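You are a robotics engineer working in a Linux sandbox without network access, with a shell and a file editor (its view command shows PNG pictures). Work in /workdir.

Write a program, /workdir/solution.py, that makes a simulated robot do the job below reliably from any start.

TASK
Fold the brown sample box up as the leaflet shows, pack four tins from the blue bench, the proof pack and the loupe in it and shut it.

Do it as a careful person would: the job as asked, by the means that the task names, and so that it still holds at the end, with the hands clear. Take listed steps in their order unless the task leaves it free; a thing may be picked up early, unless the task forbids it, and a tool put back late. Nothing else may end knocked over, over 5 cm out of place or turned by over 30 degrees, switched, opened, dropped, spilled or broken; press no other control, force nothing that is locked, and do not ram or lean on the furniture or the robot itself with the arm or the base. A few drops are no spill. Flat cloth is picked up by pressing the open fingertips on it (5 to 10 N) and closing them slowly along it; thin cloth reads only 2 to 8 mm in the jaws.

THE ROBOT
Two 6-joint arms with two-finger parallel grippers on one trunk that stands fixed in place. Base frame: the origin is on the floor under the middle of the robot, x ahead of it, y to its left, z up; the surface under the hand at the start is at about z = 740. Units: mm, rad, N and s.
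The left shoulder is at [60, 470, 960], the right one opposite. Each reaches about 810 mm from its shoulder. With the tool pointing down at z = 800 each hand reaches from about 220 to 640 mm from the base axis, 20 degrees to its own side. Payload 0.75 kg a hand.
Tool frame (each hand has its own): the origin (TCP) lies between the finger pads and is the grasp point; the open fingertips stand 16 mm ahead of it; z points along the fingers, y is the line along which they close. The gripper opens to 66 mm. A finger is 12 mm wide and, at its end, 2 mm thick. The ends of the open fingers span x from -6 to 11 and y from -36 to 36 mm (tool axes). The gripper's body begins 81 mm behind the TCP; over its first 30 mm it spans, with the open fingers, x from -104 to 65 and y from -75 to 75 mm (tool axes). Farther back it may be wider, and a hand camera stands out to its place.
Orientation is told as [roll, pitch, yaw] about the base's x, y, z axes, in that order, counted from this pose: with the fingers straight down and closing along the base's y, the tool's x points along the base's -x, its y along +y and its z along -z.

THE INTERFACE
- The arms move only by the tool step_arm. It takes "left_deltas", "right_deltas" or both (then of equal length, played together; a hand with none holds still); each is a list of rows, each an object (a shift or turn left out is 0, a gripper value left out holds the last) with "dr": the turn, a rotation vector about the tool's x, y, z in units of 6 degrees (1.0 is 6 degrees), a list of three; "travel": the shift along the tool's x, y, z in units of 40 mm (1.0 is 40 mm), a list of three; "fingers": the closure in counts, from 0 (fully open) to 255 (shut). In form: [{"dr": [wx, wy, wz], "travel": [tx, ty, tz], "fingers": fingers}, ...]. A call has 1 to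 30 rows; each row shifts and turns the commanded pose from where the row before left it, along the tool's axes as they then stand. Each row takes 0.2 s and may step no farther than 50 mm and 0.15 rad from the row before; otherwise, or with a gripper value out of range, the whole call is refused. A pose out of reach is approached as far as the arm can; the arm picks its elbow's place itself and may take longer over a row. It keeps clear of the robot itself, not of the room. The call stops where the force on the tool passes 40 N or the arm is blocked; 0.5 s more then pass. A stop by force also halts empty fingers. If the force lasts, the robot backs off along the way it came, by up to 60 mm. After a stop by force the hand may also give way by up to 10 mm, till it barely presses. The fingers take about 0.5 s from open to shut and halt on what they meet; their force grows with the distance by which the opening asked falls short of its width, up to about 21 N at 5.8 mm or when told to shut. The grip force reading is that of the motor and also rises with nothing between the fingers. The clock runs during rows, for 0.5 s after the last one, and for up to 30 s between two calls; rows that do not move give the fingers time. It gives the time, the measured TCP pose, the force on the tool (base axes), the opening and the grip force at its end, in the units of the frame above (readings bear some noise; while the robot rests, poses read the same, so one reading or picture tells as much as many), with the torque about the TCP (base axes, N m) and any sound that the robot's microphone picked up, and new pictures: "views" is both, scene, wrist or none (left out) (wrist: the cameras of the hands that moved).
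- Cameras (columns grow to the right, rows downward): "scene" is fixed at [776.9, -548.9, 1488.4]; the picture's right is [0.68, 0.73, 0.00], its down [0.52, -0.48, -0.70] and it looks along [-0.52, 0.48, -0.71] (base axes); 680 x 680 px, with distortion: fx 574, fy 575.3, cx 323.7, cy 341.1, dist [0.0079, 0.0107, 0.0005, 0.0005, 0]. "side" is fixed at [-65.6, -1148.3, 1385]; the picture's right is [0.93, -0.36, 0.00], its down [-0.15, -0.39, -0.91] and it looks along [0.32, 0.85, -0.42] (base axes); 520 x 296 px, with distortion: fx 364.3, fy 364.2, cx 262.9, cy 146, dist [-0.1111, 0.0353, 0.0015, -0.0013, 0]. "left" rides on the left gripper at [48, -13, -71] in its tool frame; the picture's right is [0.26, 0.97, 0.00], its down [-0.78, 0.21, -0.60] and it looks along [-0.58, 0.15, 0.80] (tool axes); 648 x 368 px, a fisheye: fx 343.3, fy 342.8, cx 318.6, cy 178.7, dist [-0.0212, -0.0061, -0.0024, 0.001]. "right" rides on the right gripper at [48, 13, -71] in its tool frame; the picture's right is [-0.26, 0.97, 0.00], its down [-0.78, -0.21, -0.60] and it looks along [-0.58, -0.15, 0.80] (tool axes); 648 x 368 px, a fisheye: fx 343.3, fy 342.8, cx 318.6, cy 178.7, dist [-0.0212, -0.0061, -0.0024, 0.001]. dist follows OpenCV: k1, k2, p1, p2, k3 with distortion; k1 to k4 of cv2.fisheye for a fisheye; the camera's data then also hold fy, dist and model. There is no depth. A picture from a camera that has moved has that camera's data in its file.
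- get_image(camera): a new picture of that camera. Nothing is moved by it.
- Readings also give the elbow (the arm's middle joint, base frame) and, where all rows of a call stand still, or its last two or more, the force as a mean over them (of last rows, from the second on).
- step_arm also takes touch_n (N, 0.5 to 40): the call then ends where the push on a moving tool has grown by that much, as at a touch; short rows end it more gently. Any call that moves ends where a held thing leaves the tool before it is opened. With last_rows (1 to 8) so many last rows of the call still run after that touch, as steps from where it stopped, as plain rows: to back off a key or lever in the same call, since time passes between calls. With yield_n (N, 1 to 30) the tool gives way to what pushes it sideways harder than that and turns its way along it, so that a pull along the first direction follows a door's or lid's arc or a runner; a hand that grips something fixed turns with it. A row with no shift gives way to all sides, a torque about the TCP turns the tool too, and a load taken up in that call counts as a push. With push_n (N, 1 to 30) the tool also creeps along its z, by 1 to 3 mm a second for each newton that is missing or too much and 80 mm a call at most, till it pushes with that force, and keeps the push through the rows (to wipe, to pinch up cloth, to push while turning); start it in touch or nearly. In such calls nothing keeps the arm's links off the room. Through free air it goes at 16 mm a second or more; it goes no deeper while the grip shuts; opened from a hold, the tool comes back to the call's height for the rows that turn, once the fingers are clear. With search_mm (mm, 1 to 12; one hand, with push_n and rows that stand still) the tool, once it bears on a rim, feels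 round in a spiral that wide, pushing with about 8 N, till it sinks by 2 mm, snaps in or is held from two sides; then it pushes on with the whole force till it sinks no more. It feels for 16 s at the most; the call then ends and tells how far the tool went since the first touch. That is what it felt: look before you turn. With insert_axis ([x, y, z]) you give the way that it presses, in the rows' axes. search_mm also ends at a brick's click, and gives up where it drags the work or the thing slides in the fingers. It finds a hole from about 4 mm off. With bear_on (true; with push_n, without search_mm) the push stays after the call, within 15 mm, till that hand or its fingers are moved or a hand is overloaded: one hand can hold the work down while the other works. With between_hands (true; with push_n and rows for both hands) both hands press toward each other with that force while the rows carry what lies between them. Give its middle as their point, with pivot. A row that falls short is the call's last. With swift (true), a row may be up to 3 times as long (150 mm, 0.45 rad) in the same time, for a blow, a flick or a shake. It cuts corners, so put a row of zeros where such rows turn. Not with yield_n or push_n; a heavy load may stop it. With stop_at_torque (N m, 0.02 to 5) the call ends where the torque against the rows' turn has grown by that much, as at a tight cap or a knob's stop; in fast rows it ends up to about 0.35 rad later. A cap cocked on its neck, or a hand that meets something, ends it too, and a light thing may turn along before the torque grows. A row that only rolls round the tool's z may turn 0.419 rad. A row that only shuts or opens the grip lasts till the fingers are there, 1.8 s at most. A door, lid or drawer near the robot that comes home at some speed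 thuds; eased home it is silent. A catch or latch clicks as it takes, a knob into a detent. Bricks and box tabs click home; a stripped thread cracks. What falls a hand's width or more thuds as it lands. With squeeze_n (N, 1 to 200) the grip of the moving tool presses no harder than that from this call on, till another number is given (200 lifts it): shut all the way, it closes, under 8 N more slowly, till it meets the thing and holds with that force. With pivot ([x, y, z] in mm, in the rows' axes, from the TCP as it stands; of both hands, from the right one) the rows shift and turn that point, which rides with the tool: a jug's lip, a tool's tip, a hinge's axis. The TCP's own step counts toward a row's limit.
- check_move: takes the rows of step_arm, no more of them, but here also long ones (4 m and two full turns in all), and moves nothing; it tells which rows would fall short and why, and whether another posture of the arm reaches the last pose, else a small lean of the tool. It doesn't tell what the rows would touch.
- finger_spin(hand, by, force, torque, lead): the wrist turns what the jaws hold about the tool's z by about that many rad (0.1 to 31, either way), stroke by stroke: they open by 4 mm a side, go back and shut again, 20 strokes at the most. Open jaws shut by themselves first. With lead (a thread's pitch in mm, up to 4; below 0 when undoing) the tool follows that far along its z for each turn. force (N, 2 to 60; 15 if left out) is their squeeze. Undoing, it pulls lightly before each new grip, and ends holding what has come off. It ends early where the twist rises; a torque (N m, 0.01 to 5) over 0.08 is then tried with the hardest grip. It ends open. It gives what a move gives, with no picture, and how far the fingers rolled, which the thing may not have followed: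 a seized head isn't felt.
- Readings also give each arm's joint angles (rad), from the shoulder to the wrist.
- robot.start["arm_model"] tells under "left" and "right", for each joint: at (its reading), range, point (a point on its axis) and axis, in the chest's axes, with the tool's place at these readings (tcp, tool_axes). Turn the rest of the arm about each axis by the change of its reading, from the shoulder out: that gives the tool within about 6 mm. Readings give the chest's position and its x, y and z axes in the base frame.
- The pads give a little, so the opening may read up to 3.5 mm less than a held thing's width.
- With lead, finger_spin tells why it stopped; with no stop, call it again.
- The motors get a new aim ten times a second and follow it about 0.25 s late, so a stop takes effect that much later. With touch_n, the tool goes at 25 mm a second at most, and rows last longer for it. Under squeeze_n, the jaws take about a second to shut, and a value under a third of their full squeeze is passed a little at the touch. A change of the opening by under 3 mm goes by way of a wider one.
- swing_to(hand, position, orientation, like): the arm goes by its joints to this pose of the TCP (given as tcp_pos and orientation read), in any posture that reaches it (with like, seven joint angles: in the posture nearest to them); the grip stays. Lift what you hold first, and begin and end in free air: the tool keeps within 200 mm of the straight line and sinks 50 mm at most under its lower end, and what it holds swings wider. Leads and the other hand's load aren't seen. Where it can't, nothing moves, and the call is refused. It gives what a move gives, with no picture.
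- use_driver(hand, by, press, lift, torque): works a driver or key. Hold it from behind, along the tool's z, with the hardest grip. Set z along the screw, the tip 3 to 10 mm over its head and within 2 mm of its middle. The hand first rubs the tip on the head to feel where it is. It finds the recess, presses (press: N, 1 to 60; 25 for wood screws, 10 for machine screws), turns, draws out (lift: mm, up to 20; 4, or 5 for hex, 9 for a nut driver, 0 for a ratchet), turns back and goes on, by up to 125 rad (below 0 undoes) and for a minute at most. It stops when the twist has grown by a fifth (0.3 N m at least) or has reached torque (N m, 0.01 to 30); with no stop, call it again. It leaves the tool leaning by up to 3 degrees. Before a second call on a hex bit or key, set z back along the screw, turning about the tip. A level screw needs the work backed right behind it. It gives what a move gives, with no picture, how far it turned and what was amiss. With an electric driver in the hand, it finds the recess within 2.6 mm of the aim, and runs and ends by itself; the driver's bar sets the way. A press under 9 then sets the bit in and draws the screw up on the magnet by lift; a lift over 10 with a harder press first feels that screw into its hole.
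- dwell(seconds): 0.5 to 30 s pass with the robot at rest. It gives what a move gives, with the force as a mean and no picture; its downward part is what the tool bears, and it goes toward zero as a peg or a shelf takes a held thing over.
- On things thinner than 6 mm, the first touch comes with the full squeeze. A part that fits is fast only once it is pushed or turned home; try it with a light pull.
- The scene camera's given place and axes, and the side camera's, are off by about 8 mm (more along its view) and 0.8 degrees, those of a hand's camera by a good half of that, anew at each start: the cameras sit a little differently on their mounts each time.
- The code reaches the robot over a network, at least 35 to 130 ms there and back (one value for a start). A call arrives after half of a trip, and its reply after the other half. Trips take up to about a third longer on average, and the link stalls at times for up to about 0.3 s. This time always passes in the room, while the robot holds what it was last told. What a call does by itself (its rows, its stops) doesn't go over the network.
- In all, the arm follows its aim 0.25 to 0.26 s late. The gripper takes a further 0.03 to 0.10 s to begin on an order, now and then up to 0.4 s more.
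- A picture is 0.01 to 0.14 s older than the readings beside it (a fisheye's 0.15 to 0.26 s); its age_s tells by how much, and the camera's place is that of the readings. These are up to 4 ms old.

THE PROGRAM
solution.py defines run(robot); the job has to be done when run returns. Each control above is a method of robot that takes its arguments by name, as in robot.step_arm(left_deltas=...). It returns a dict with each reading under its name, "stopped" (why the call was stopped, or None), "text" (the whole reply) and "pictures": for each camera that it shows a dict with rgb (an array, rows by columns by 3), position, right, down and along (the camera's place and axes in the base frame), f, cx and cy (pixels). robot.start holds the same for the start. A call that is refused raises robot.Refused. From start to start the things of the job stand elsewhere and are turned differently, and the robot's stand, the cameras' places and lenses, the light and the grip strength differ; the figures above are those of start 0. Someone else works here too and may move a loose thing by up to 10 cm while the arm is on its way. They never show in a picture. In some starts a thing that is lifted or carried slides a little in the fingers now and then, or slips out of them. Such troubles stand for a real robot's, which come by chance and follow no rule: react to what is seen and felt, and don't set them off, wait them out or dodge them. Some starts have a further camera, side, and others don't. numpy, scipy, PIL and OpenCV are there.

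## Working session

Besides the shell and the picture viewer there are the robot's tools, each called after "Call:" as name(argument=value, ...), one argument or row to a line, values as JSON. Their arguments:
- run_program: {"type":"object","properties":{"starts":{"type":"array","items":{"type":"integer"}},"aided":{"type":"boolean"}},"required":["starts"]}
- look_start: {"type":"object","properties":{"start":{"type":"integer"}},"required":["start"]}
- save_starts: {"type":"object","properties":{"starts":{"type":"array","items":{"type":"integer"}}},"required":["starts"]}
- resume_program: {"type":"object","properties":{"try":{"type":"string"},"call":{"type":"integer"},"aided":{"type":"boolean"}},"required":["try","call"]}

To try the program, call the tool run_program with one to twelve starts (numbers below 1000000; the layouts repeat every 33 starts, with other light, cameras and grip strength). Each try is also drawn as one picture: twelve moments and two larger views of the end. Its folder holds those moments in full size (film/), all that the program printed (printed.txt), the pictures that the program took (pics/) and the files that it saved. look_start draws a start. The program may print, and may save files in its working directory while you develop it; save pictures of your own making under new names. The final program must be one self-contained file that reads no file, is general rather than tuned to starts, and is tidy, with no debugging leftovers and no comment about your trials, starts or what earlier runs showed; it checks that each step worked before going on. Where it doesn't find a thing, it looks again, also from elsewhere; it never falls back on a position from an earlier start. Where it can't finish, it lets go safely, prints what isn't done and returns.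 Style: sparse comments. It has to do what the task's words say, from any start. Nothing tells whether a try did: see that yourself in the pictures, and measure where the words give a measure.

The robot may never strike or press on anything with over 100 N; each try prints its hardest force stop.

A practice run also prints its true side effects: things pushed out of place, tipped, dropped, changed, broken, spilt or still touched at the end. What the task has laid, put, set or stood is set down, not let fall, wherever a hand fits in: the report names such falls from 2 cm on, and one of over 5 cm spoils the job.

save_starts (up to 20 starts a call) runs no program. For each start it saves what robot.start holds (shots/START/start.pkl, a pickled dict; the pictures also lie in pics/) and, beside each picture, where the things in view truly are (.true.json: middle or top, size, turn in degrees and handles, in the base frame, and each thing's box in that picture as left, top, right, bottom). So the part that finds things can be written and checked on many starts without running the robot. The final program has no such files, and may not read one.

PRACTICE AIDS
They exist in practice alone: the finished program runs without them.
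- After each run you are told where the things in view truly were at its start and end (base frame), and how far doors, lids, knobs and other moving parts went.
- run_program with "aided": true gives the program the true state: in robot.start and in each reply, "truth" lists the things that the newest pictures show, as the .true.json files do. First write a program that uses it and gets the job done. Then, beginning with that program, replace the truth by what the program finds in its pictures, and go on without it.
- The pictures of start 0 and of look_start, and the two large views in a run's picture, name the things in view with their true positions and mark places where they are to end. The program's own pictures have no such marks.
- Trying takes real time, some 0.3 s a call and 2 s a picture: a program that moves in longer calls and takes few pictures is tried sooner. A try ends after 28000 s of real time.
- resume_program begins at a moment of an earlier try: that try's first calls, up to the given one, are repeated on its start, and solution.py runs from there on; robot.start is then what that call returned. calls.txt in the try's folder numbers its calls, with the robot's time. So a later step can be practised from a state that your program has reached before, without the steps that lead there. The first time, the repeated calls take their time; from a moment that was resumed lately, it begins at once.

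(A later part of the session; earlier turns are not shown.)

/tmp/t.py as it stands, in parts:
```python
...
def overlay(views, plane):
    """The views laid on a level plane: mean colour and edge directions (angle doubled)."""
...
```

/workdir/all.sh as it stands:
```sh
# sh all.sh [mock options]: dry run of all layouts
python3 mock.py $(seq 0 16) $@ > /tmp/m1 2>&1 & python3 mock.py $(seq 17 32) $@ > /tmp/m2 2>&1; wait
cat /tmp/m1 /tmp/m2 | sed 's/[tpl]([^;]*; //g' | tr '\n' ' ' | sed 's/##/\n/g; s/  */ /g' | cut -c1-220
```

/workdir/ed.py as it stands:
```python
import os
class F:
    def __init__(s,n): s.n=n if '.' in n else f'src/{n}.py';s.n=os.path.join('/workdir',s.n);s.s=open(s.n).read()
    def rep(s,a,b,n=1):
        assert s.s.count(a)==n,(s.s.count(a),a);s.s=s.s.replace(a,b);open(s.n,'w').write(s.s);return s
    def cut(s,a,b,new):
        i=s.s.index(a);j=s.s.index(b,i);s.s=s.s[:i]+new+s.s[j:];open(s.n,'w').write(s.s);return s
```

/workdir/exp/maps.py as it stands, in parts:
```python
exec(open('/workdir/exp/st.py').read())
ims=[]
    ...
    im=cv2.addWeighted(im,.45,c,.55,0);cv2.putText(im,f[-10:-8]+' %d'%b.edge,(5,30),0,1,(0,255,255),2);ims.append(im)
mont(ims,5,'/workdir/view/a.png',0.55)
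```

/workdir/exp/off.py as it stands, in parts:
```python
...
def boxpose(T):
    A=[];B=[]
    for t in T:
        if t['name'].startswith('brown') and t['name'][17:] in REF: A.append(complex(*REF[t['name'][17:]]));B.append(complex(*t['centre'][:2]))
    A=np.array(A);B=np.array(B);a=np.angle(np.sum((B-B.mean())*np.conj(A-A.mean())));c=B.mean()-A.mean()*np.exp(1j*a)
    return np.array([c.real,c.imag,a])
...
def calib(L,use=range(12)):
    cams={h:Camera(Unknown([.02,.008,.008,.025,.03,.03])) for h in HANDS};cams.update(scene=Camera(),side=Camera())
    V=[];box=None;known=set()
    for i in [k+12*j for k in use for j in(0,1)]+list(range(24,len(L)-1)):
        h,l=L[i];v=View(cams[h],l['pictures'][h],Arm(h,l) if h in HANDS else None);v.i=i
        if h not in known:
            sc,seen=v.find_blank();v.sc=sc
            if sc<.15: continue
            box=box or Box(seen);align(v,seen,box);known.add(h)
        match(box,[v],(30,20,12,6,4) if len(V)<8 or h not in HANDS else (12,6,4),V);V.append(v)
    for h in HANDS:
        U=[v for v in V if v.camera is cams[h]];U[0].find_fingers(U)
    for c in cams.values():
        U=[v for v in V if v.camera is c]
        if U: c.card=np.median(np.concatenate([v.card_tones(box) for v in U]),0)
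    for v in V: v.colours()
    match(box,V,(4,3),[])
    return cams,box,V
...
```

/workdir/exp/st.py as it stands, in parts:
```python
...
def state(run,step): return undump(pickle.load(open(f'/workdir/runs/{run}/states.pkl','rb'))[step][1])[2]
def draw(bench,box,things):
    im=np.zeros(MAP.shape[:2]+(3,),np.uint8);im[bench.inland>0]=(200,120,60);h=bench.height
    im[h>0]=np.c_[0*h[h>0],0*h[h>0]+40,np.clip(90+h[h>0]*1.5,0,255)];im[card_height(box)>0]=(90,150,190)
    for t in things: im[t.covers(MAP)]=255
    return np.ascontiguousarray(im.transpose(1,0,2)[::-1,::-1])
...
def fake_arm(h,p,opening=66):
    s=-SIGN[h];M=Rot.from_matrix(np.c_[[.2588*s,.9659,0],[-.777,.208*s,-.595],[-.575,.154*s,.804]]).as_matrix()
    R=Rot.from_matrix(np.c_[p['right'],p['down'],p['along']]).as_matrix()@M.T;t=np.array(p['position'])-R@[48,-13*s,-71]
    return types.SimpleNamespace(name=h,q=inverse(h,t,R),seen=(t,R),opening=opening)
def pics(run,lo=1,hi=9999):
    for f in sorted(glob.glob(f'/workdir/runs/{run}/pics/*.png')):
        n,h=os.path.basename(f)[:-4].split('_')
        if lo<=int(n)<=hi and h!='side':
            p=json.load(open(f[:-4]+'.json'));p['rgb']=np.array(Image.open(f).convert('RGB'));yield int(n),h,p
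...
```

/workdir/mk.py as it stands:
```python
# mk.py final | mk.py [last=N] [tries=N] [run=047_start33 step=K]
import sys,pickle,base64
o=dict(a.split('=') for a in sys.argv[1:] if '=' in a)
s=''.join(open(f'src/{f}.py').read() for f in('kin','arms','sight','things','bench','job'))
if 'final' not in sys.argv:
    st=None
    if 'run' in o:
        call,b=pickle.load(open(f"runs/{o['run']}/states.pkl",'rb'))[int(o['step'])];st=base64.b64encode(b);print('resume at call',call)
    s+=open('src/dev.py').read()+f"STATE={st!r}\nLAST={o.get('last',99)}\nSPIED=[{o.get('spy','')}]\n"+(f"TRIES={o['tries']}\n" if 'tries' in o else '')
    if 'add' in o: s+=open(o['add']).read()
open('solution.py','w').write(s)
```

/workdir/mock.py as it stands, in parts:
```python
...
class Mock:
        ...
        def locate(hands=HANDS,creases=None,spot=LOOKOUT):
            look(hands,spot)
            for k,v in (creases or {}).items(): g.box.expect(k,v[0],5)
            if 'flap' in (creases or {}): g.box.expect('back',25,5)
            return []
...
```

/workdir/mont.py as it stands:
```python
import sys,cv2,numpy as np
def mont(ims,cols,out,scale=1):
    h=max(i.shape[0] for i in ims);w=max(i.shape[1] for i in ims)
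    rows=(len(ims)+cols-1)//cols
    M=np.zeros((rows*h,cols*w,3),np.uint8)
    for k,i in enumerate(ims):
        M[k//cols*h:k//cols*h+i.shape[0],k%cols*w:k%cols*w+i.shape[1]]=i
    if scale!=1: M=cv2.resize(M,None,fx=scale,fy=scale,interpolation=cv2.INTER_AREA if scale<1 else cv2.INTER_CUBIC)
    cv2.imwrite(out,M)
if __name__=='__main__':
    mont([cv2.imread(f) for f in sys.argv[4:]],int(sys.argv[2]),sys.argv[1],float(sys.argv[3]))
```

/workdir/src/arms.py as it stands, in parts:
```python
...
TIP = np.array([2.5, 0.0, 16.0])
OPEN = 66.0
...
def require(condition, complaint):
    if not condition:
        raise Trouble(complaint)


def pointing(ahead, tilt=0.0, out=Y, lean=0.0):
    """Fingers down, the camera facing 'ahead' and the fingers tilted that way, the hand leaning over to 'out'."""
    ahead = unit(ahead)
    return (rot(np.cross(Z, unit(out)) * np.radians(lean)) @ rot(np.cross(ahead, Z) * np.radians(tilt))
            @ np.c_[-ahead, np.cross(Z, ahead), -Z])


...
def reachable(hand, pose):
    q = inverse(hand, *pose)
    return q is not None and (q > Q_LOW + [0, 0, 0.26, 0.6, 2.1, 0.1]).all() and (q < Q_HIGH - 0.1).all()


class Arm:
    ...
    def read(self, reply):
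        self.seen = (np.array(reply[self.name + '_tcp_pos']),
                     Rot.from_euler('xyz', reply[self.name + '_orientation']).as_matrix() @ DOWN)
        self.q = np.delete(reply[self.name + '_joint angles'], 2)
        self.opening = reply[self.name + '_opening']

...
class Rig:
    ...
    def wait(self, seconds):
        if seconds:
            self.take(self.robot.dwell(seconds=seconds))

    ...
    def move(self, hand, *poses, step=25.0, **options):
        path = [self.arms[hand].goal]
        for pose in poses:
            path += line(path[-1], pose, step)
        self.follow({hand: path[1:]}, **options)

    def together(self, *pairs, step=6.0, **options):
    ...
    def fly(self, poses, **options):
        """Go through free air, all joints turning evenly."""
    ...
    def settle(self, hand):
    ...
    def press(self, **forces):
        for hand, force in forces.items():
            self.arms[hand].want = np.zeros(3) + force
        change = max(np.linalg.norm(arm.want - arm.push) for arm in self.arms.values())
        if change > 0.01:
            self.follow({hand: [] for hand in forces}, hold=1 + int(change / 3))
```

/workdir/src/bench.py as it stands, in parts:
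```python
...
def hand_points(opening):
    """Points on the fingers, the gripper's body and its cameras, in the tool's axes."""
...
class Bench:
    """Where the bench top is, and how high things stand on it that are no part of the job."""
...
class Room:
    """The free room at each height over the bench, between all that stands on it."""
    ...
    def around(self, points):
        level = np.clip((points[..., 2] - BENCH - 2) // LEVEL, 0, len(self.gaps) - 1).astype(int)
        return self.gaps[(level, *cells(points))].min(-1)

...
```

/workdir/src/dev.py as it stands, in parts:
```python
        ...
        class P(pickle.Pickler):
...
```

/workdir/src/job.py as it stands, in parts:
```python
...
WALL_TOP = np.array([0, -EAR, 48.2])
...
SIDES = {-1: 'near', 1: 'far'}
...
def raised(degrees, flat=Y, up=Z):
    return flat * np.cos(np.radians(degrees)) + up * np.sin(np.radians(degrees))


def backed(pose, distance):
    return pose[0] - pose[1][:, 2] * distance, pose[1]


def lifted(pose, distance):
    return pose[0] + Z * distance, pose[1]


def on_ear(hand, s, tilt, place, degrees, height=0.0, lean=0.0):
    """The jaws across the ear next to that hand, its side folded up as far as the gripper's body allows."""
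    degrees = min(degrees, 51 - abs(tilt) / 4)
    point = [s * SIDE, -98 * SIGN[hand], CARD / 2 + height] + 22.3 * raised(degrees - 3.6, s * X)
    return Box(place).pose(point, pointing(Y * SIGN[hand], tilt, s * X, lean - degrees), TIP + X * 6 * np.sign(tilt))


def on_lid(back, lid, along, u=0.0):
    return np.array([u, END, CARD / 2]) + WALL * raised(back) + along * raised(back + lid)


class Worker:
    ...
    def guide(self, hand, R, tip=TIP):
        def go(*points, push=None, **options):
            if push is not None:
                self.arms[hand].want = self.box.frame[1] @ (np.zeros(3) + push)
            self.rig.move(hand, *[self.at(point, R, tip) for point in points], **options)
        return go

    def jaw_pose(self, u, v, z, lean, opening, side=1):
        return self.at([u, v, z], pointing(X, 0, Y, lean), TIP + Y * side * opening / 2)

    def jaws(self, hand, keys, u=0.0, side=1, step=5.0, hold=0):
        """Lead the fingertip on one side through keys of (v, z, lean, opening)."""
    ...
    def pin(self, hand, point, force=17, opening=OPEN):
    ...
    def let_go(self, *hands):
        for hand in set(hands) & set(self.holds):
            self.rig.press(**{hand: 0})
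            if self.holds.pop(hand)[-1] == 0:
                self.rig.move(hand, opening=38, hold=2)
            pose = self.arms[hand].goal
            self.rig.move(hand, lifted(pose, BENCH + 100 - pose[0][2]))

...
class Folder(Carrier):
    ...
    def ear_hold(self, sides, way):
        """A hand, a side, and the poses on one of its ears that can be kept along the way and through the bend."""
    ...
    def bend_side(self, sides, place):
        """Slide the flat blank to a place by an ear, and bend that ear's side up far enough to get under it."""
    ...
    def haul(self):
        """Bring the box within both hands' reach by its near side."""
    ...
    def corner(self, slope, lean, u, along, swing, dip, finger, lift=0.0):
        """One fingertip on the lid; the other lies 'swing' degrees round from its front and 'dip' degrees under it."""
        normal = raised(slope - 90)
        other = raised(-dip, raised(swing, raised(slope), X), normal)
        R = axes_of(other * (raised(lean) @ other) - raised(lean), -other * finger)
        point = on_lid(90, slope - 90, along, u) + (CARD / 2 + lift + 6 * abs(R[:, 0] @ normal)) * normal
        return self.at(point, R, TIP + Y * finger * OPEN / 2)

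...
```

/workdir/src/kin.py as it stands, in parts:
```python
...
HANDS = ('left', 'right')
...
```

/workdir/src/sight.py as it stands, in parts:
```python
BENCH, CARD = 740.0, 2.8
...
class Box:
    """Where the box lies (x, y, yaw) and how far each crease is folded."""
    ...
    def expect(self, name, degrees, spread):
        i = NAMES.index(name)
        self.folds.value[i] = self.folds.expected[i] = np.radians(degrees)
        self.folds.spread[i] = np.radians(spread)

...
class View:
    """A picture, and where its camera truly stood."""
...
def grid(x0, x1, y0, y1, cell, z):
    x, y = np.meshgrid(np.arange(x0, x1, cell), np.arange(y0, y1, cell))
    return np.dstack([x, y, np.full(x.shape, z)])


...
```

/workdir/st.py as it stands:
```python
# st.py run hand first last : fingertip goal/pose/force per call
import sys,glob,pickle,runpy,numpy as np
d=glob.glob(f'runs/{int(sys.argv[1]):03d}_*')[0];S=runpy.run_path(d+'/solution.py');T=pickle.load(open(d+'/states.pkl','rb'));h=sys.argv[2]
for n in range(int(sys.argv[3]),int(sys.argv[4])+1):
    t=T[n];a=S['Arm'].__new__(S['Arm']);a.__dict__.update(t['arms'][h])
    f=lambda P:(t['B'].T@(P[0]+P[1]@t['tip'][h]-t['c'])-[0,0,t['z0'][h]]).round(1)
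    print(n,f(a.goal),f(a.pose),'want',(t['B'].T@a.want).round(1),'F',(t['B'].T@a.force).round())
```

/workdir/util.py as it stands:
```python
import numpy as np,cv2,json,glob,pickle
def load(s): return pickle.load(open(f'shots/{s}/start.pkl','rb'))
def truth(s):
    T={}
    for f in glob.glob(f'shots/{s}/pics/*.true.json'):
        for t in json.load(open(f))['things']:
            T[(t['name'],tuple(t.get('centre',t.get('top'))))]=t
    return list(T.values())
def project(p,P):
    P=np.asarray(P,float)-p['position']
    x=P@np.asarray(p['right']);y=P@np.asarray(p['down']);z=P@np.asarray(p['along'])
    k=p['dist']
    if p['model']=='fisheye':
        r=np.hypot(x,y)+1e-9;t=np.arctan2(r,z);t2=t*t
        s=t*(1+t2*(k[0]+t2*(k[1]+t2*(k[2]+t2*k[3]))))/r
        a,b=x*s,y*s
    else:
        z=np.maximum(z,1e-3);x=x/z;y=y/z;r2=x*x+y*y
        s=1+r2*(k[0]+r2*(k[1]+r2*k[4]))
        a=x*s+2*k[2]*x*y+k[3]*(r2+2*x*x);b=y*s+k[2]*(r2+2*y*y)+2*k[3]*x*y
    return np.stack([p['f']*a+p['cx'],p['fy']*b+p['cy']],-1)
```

```bash
cd /workdir && python3 - <<'E'
from ed import F
f=F('job')
f.cut("    def ear_hold(self","            pose, first =",'''    def ear_hold(self, sides, goal):
        """A hand, a side, the poses on one of its ears, and as much of the way to the goal as they can be kept."""
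        room, start = Room(self.bench, None, []), self.box.place.value
        for share, tilt, s, hand in itertools.product((1, 0.8, 0.6, 0.3), (15, 25, 5, 35, -10), sides, HANDS[::-1]):
            way = np.linspace(start, start + share * (goal - start), 7)
''')
f.rep("return hand, s, pose\n","return hand, s, pose, way\n")
f.cut("    def bend_side(self","        self.let_go(*HANDS)\n        self.pinch",'''    def bend_side(self, sides, goal):
        """Slide the flat blank towards a goal by an ear, and bend that ear's side up far enough to get under it."""
        hand, s, pose, way = self.ear_hold(sides, goal)
        name, first, place = SIDES[s] + ' side', self.box[SIDES[s] + ' side'], way[-1]
''')
E
python3 mk.py last=10 tries=1; python3 mock.py 22; grep -B9 -A1 "TROUBLE the tin" runs/047_start49/log.txt | cut -c1-140; grep "THINGS" runs/047_start49/log.txt; awk '/STEP 6/{f=1} /STEP 8/{f=0} f' runs/047_start46/log.txt | grep "LOC\|TRU\|TROU" | cut -c1-150
```

```text
## 22 Could not raise the near side: no ear of the blank is within reach
FAILED 2 raise the near side
   t(537,209)>(572,208) n3 h12 t0; t(368,218)>(308,344) n9 h12 t0; l(372,307)>(388,360) n5 h12 t0; ('right', 1, 5) 4s
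   reach  | q5 2:19 | lim 1:9 | stand  | hands 
  CAL (-0.0,-0.4,0.1,0.9,-1.3,-4.3) (0.9,0.0,-0.3,-1.9,-1.3,-0.4) edge 253.0 box (424.5,-81.1,-3.8) box 423 -80 741 y-4 t0 
STEP 1 make room round the blank call 22
23 80s clear:14>pick:2 L(-111,357,176) e(-0.0,1.2,-2.3) F(2,-1,3) w66.1 R(-46,-211,218) e(-0.9,0.3,1.1) F(3,2,-0) w66.1
24 82s clear:14>pick:3 L(-111,357,71) e(-2.3,1.8,-1.5) F(1,-1,4) w66.1
25 84s clear:14>pick:14 L(-111,357,32) e(-3.8,1.3,-1.6) F(2,-0,4) w66.1
26 85s clear:14>pick:15
27 86s clear:14>pick:15
28 87s clear:14>pick:16 L(-111,357,6) e(-0.5,0.7,-1.0) F(1,-0,5) w66.1
29 89s pick:18>clamp:1 L(-111,357,6) e(-0.5,0.4,-1.9) F(1,0,3) w0.0
  TROUBLE the tin is not in the jaws
30 90s look_again:2>retreat:6 L(-111,358,4) e(-2.2,1.3,-2.5) F(2,-2,3) w13.9 R(-47,-210,220) e(0.0,0.0,0.0) F(2,2,-1) w66.1
  THINGS t(468,359)0.89 t(372,-360)0.89 t(337,282)0.88 l(588,227)0.83 t(583,-312)0.64 p(498,-331)0.56 PACKED 
  THINGS t(373,-361)0.89 t(469,360)0.88 l(589,226)0.88 t(382,372)0.88 t(584,-313)0.56 p(498,-331)0.51 PACKED 
  TROUBLE the ear is not in the jaws
  LOC (319.3,-24.1,-21.4) fbe=87 fs=84 nbe=86 nfe=41 ns=81 mis 0.034 [327, 318, 276]
  TRU box 325 -26 742 y-21 t0 
  LOC (320.1,-25.5,-21.3) fbe=87 ffe=62 fs=83 nbe=85 nfe=42 ns=81 mis 0.061 [269, 229]
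  TRU box 326 -26 741 y-21 t0 fbe=88 fs=84 nbe=85 ns=81
```

```bash
cd /workdir && python3 - <<'E'
exec(open('/workdir/exp/st.py').read())
import util
src=open('/workdir/exp/off.py').read();exec(src[src.index('REF='):src.index('def draw')])
B=pickle.load(open('/workdir/shots/benches.pkl','rb'));n=22
place=boxpose(util.truth(n));b=Bench.__new__(Bench);vars(b).update(B[n]);room=Room(b,None,[]);end=np.array([405,-10,0])
for sh in (0,.3,.6,.8,1):
    at=place+sh*(end-place);print(sh,[(h[0],s,[(t,int(reachable(h,(P:=on_ear(h,s,t,at,0)))),int(reachable(h,on_ear(h,s,t,at,90))),int(room.around(P[0]+hand_points(50)@P[1].T))) for t in (5,15,25)]) for h,s in (('right',1),('right',-1),('left',-1))])
d=state('047_start49',1)
for n,h,p in pics('047_start49',30,60):
    if h=='left':
        v=View(d['cameras'][h],p,fake_arm(h,p));print(n,[round(float(np.abs(overlay([v],grid(x-18,x+18,y-18,y+18,1.5,759))[1]).mean()),2) for x,y in ((337,282),(382,372))])
        if n<36: im=p['rgb'][...,::-1]
mont([draw(b,Box(place),[]),np.ascontiguousarray(util.load(22)['pictures']['scene']['rgb'][150:530,:,::-1]),np.ascontiguousarray(im)],3,'/workdir/view/a.png',.7)
E
```

```text
0 [('r', 1, [(5, 1, 1, 30), (15, 1, 0, 34), (25, 1, 0, 39)]), ('r', -1, [(5, 1, 1, 0), (15, 0, 1, 0), (25, 1, 1, 0)]), ('l', -1, [(5, 1, 0, 0), (15, 1, 0, 0), (25, 1, 0, 0)])]
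0.3 [('r', 1, [(5, 1, 1, 14), (15, 1, 0, 15), (25, 1, 0, 16)]), ('r', -1, [(5, 1, 1, 0), (15, 0, 1, 0), (25, 0, 1, 0)]), ('l', -1, [(5, 1, 0, 2), (15, 1, 0, 2), (25, 1, 1, 4)])]
0.6 [('r', 1, [(5, 1, 1, 2), (15, 1, 1, 2), (25, 1, 0, 0)]), ('r', -1, [(5, 1, 1, 0), (15, 1, 1, 0), (25, 1, 1, 0)]), ('l', -1, [(5, 1, 0, 12), (15, 1, 1, 14), (25, 1, 1, 14)])]
0.8 [('r', 1, [(5, 1, 1, 0), (15, 1, 1, 0), (25, 1, 0, 0)]), ('r', -1, [(5, 1, 1, 14), (15, 1, 1, 14), (25, 1, 1, 14)]), ('l', -1, [(5, 1, 0, 20), (15, 1, 1, 20), (25, 1, 1, 20)])]
1 [('r', 1, [(5, 1, 1, 0), (15, 1, 1, 0), (25, 1, 0, 0)]), ('r', -1, [(5, 1, 1, 28), (15, 1, 1, 28), (25, 1, 1, 28)]), ('l', -1, [(5, 1, 1, 28), (15, 1, 1, 28), (25, 1, 1, 28)])]
32 [0.73, 0.01]
48 [0.0, 0.0]
49 [0.0, 0.79]
50 [0.0, 0.76]
51 [0.01, 0.02]
```

View /workdir/view/a.png

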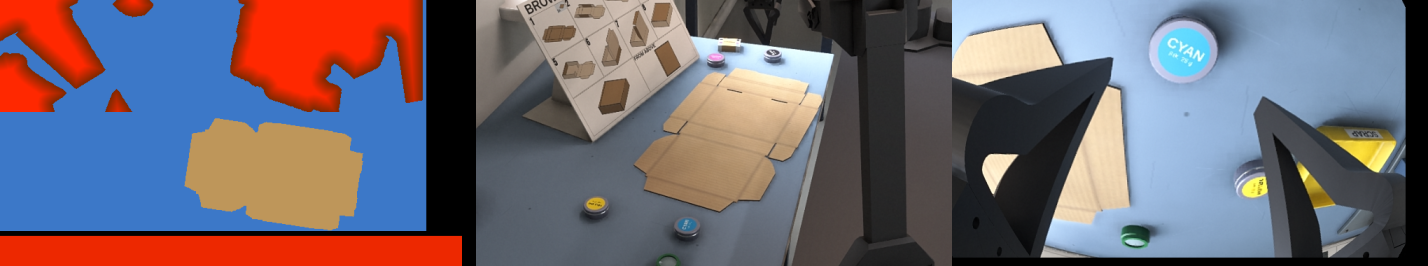

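```bash
cd /workdir && python3 - <<'E'
from ed import F
f=F('job')
f.rep("[pose(place, first) for place in way] + [pose(way[0], first, 60), pose(way[-1], 90)]","[pose(start, first, 60), pose(start, first), *[pose(place, 24) for place in way], pose(way[-1], 50)]")
f.rep("""        self.rig.move(hand, *[pose(at, first, 4) for at in way], step=8, hold=1)
        self.rig.move(hand, *[pose(place, degrees) for degrees in np.linspace(first, 50, 8)], step=3, hold=8)
""","""        self.rig.move(hand, *[pose(way[0], degrees) for degrees in np.linspace(first, 24, 4)], step=3)
        self.rig.move(hand, *[pose(at, 24, 2) for at in way], step=8, hold=1)
        self.rig.move(hand, pose(place, 32), pose(place, 40), pose(place, 50), step=3, hold=8)
""")
f.rep("""        if self.box[name] >= enough:
            return
        self.haul()""","""        self.haul()""")
f.cut("    def shut(self):","    def steps",'''    def far_wing(self, slope, inset, along=95, swing=90, dip=20, lift=0):
        return self.corner(slope, np.interp(slope, [131, 153], [41, 50]), 31.5 - inset, along, swing, dip, 1, lift)

    def near_wing(self, slope, inset, lift=2):
        return self.corner(slope, np.interp(slope, [131, 152], [85, 100]), inset - 31.5, 105, -90, 20, -1, lift)

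    def tuck_wings(self, slope):
        """Swing the lid over, and lower it with both wings pressed in; the left hand stays on it."""
        def behind(slope, along=125):
            back = min(slope, 90)
            return *(on_lid(back, slope - back, along) - CARD / 2 * raised(slope + 90))[1:], 45, OPEN

        rig, left, right, far_wing, near_wing = self.rig, *self.arms.values(), self.far_wing, self.near_wing
        if slope < 95:
            self.haul()
            self.pin('right', WALL_TOP + X * 10, 12)
            rig.fly({'left': self.jaw_pose(-10, 300, 200, 20, OPEN)})
            self.jaws('left', [behind(max(slope - 5, 5), 190)], u=-10, step=25)
            self.jaws('left', [behind(max(slope - 5, 5)), behind(slope + 15)], u=-10, step=14)
            self.jaws('left', [behind(angle) for angle in np.linspace(slope + 30, 131, 6)], u=38, step=12)
            rig.move('left', far_wing(131, -7, 125, 0, -8), far_wing(131, -7, 120, 45, -8),
                     far_wing(131, -12, 110, 90, -8), far_wing(131, -12))
            self.holds.pop('right')
            rig.press(right=0)
            rig.move('right', self.at([0, -120, 75], pointing(Y, 40)), self.at([-70, -120, 190], pointing(Y, 10)))
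        else:
            rig.fly({'left': far_wing(131, -12, lift=70), 'right': self.at([-70, -120, 190], pointing(Y, 10))})
            rig.move('left', far_wing(131, -12), step=10)
        rig.move('right', near_wing(131, -12, 50))
        rig.move('right', near_wing(131, -12), step=10)
        left.want, right.want = -3 * X, 3 * X
        rig.together((far_wing(131, 4), near_wing(131, 4)), hold=1)
        rig.together(*[(far_wing(angle, 4), near_wing(angle, 4)) for angle in (138, 146, 153)])
        require(left.pose[0][2] < left.goal[0][2] + 9, 'a wing is caught on a side wall')
        left.want, right.want = np.zeros(3), np.zeros(3)
        rig.together((far_wing(153, -10), near_wing(153, -10)))
        rig.move('right', near_wing(153, -10, 60))

    def shut(self):
        def flap(slope, inset, lift=0, dip=18):
            return self.corner(slope, slope - 80, -30, 92 - inset, 0, dip, -1, lift)

        rig, left, right = self.rig, *self.arms.values()
        self.locate(HANDS, {'back': (self.box['back'], 0, 96), 'lid': (self.box['lid'], 0, 96)})
        slope = self.box['back'] + 0.75 * self.box['lid']
        wings_out = self.box['back'] + self.box['lid'] < 139
        if wings_out:
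            self.tuck_wings(slope)
            rig.move('right', flap(151, -22, 60))
        else:
            rig.fly({'right': flap(151, -22, 60)})
        rig.move('right', flap(151, -22, 20), step=10)
        rig.settle('right')
        rig.move('right', flap(155, -22), step=6)
        go = self.guide('left', pointing(Y, -40), TIP + X * 6)
        if wings_out:
            rig.move('left', self.far_wing(153, -10, lift=25), step=8)
            rig.move('left', backed(left.goal, 40))
            go([40, 90, 110], [0, 115, 70])
        else:
            rig.fly({'left': self.at([0, 120, 90], pointing(Y, -40))})
        go([-30, 100, 27], step=12)
        rig.settle('left')
        go([-30, 84, 27], step=4)

        left.want, right.want = -1.5 * Y, 1.5 * Y
        rig.move('right', flap(158, -18), flap(159, 2), step=5, hold=1)
        right.want = 1.5 * Y - 2 * Z
        rig.move('right', flap(166, 2), flap(171, 2), flap(174, 3, 0, 11), flap(177, 3, 0, 4), step=4)
        require(right.pose[0][2] < right.goal[0][2] + 9, 'the flap is caught on the front wall')
        left.want, right.want = np.zeros(3), -3 * Z
        rig.move('right', flap(179, 0, 0, -4), flap(180, -3, 0, -10), step=5)
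        rig.press(right=-8 * Z)
        rig.wait(10)
        rig.press(right=0)
        rig.together((self.at([0, 130, 80], pointing(Y, -40)), lifted(right.goal, 90)), step=20)
        rig.wait(3)
        for name in ('far wing', 'near wing', 'flap', 'far back ear', 'near back ear'):
            self.box.expect(name, 90, 1)
        self.locate(HANDS, {'lid': (90, 0, 96), 'back': (86, 72, 96)})
        require(self.box['back'] + self.box['lid'] > 172, 'the lid springs up again')

''')
E
python3 mk.py tries=3; sh all.sh | awk '{print}' | sed 's/[()'"'"',]//g' | grep -v "END OK"; python3 mock.py 22 | tail -1
```

```text
   reach 17:16 18:14 19:15 | q5 2:12 11:18 | lim 1:9 3:10 17:8 18:8 19:8 | stand 8:14 | hands 4:15 20:8
```

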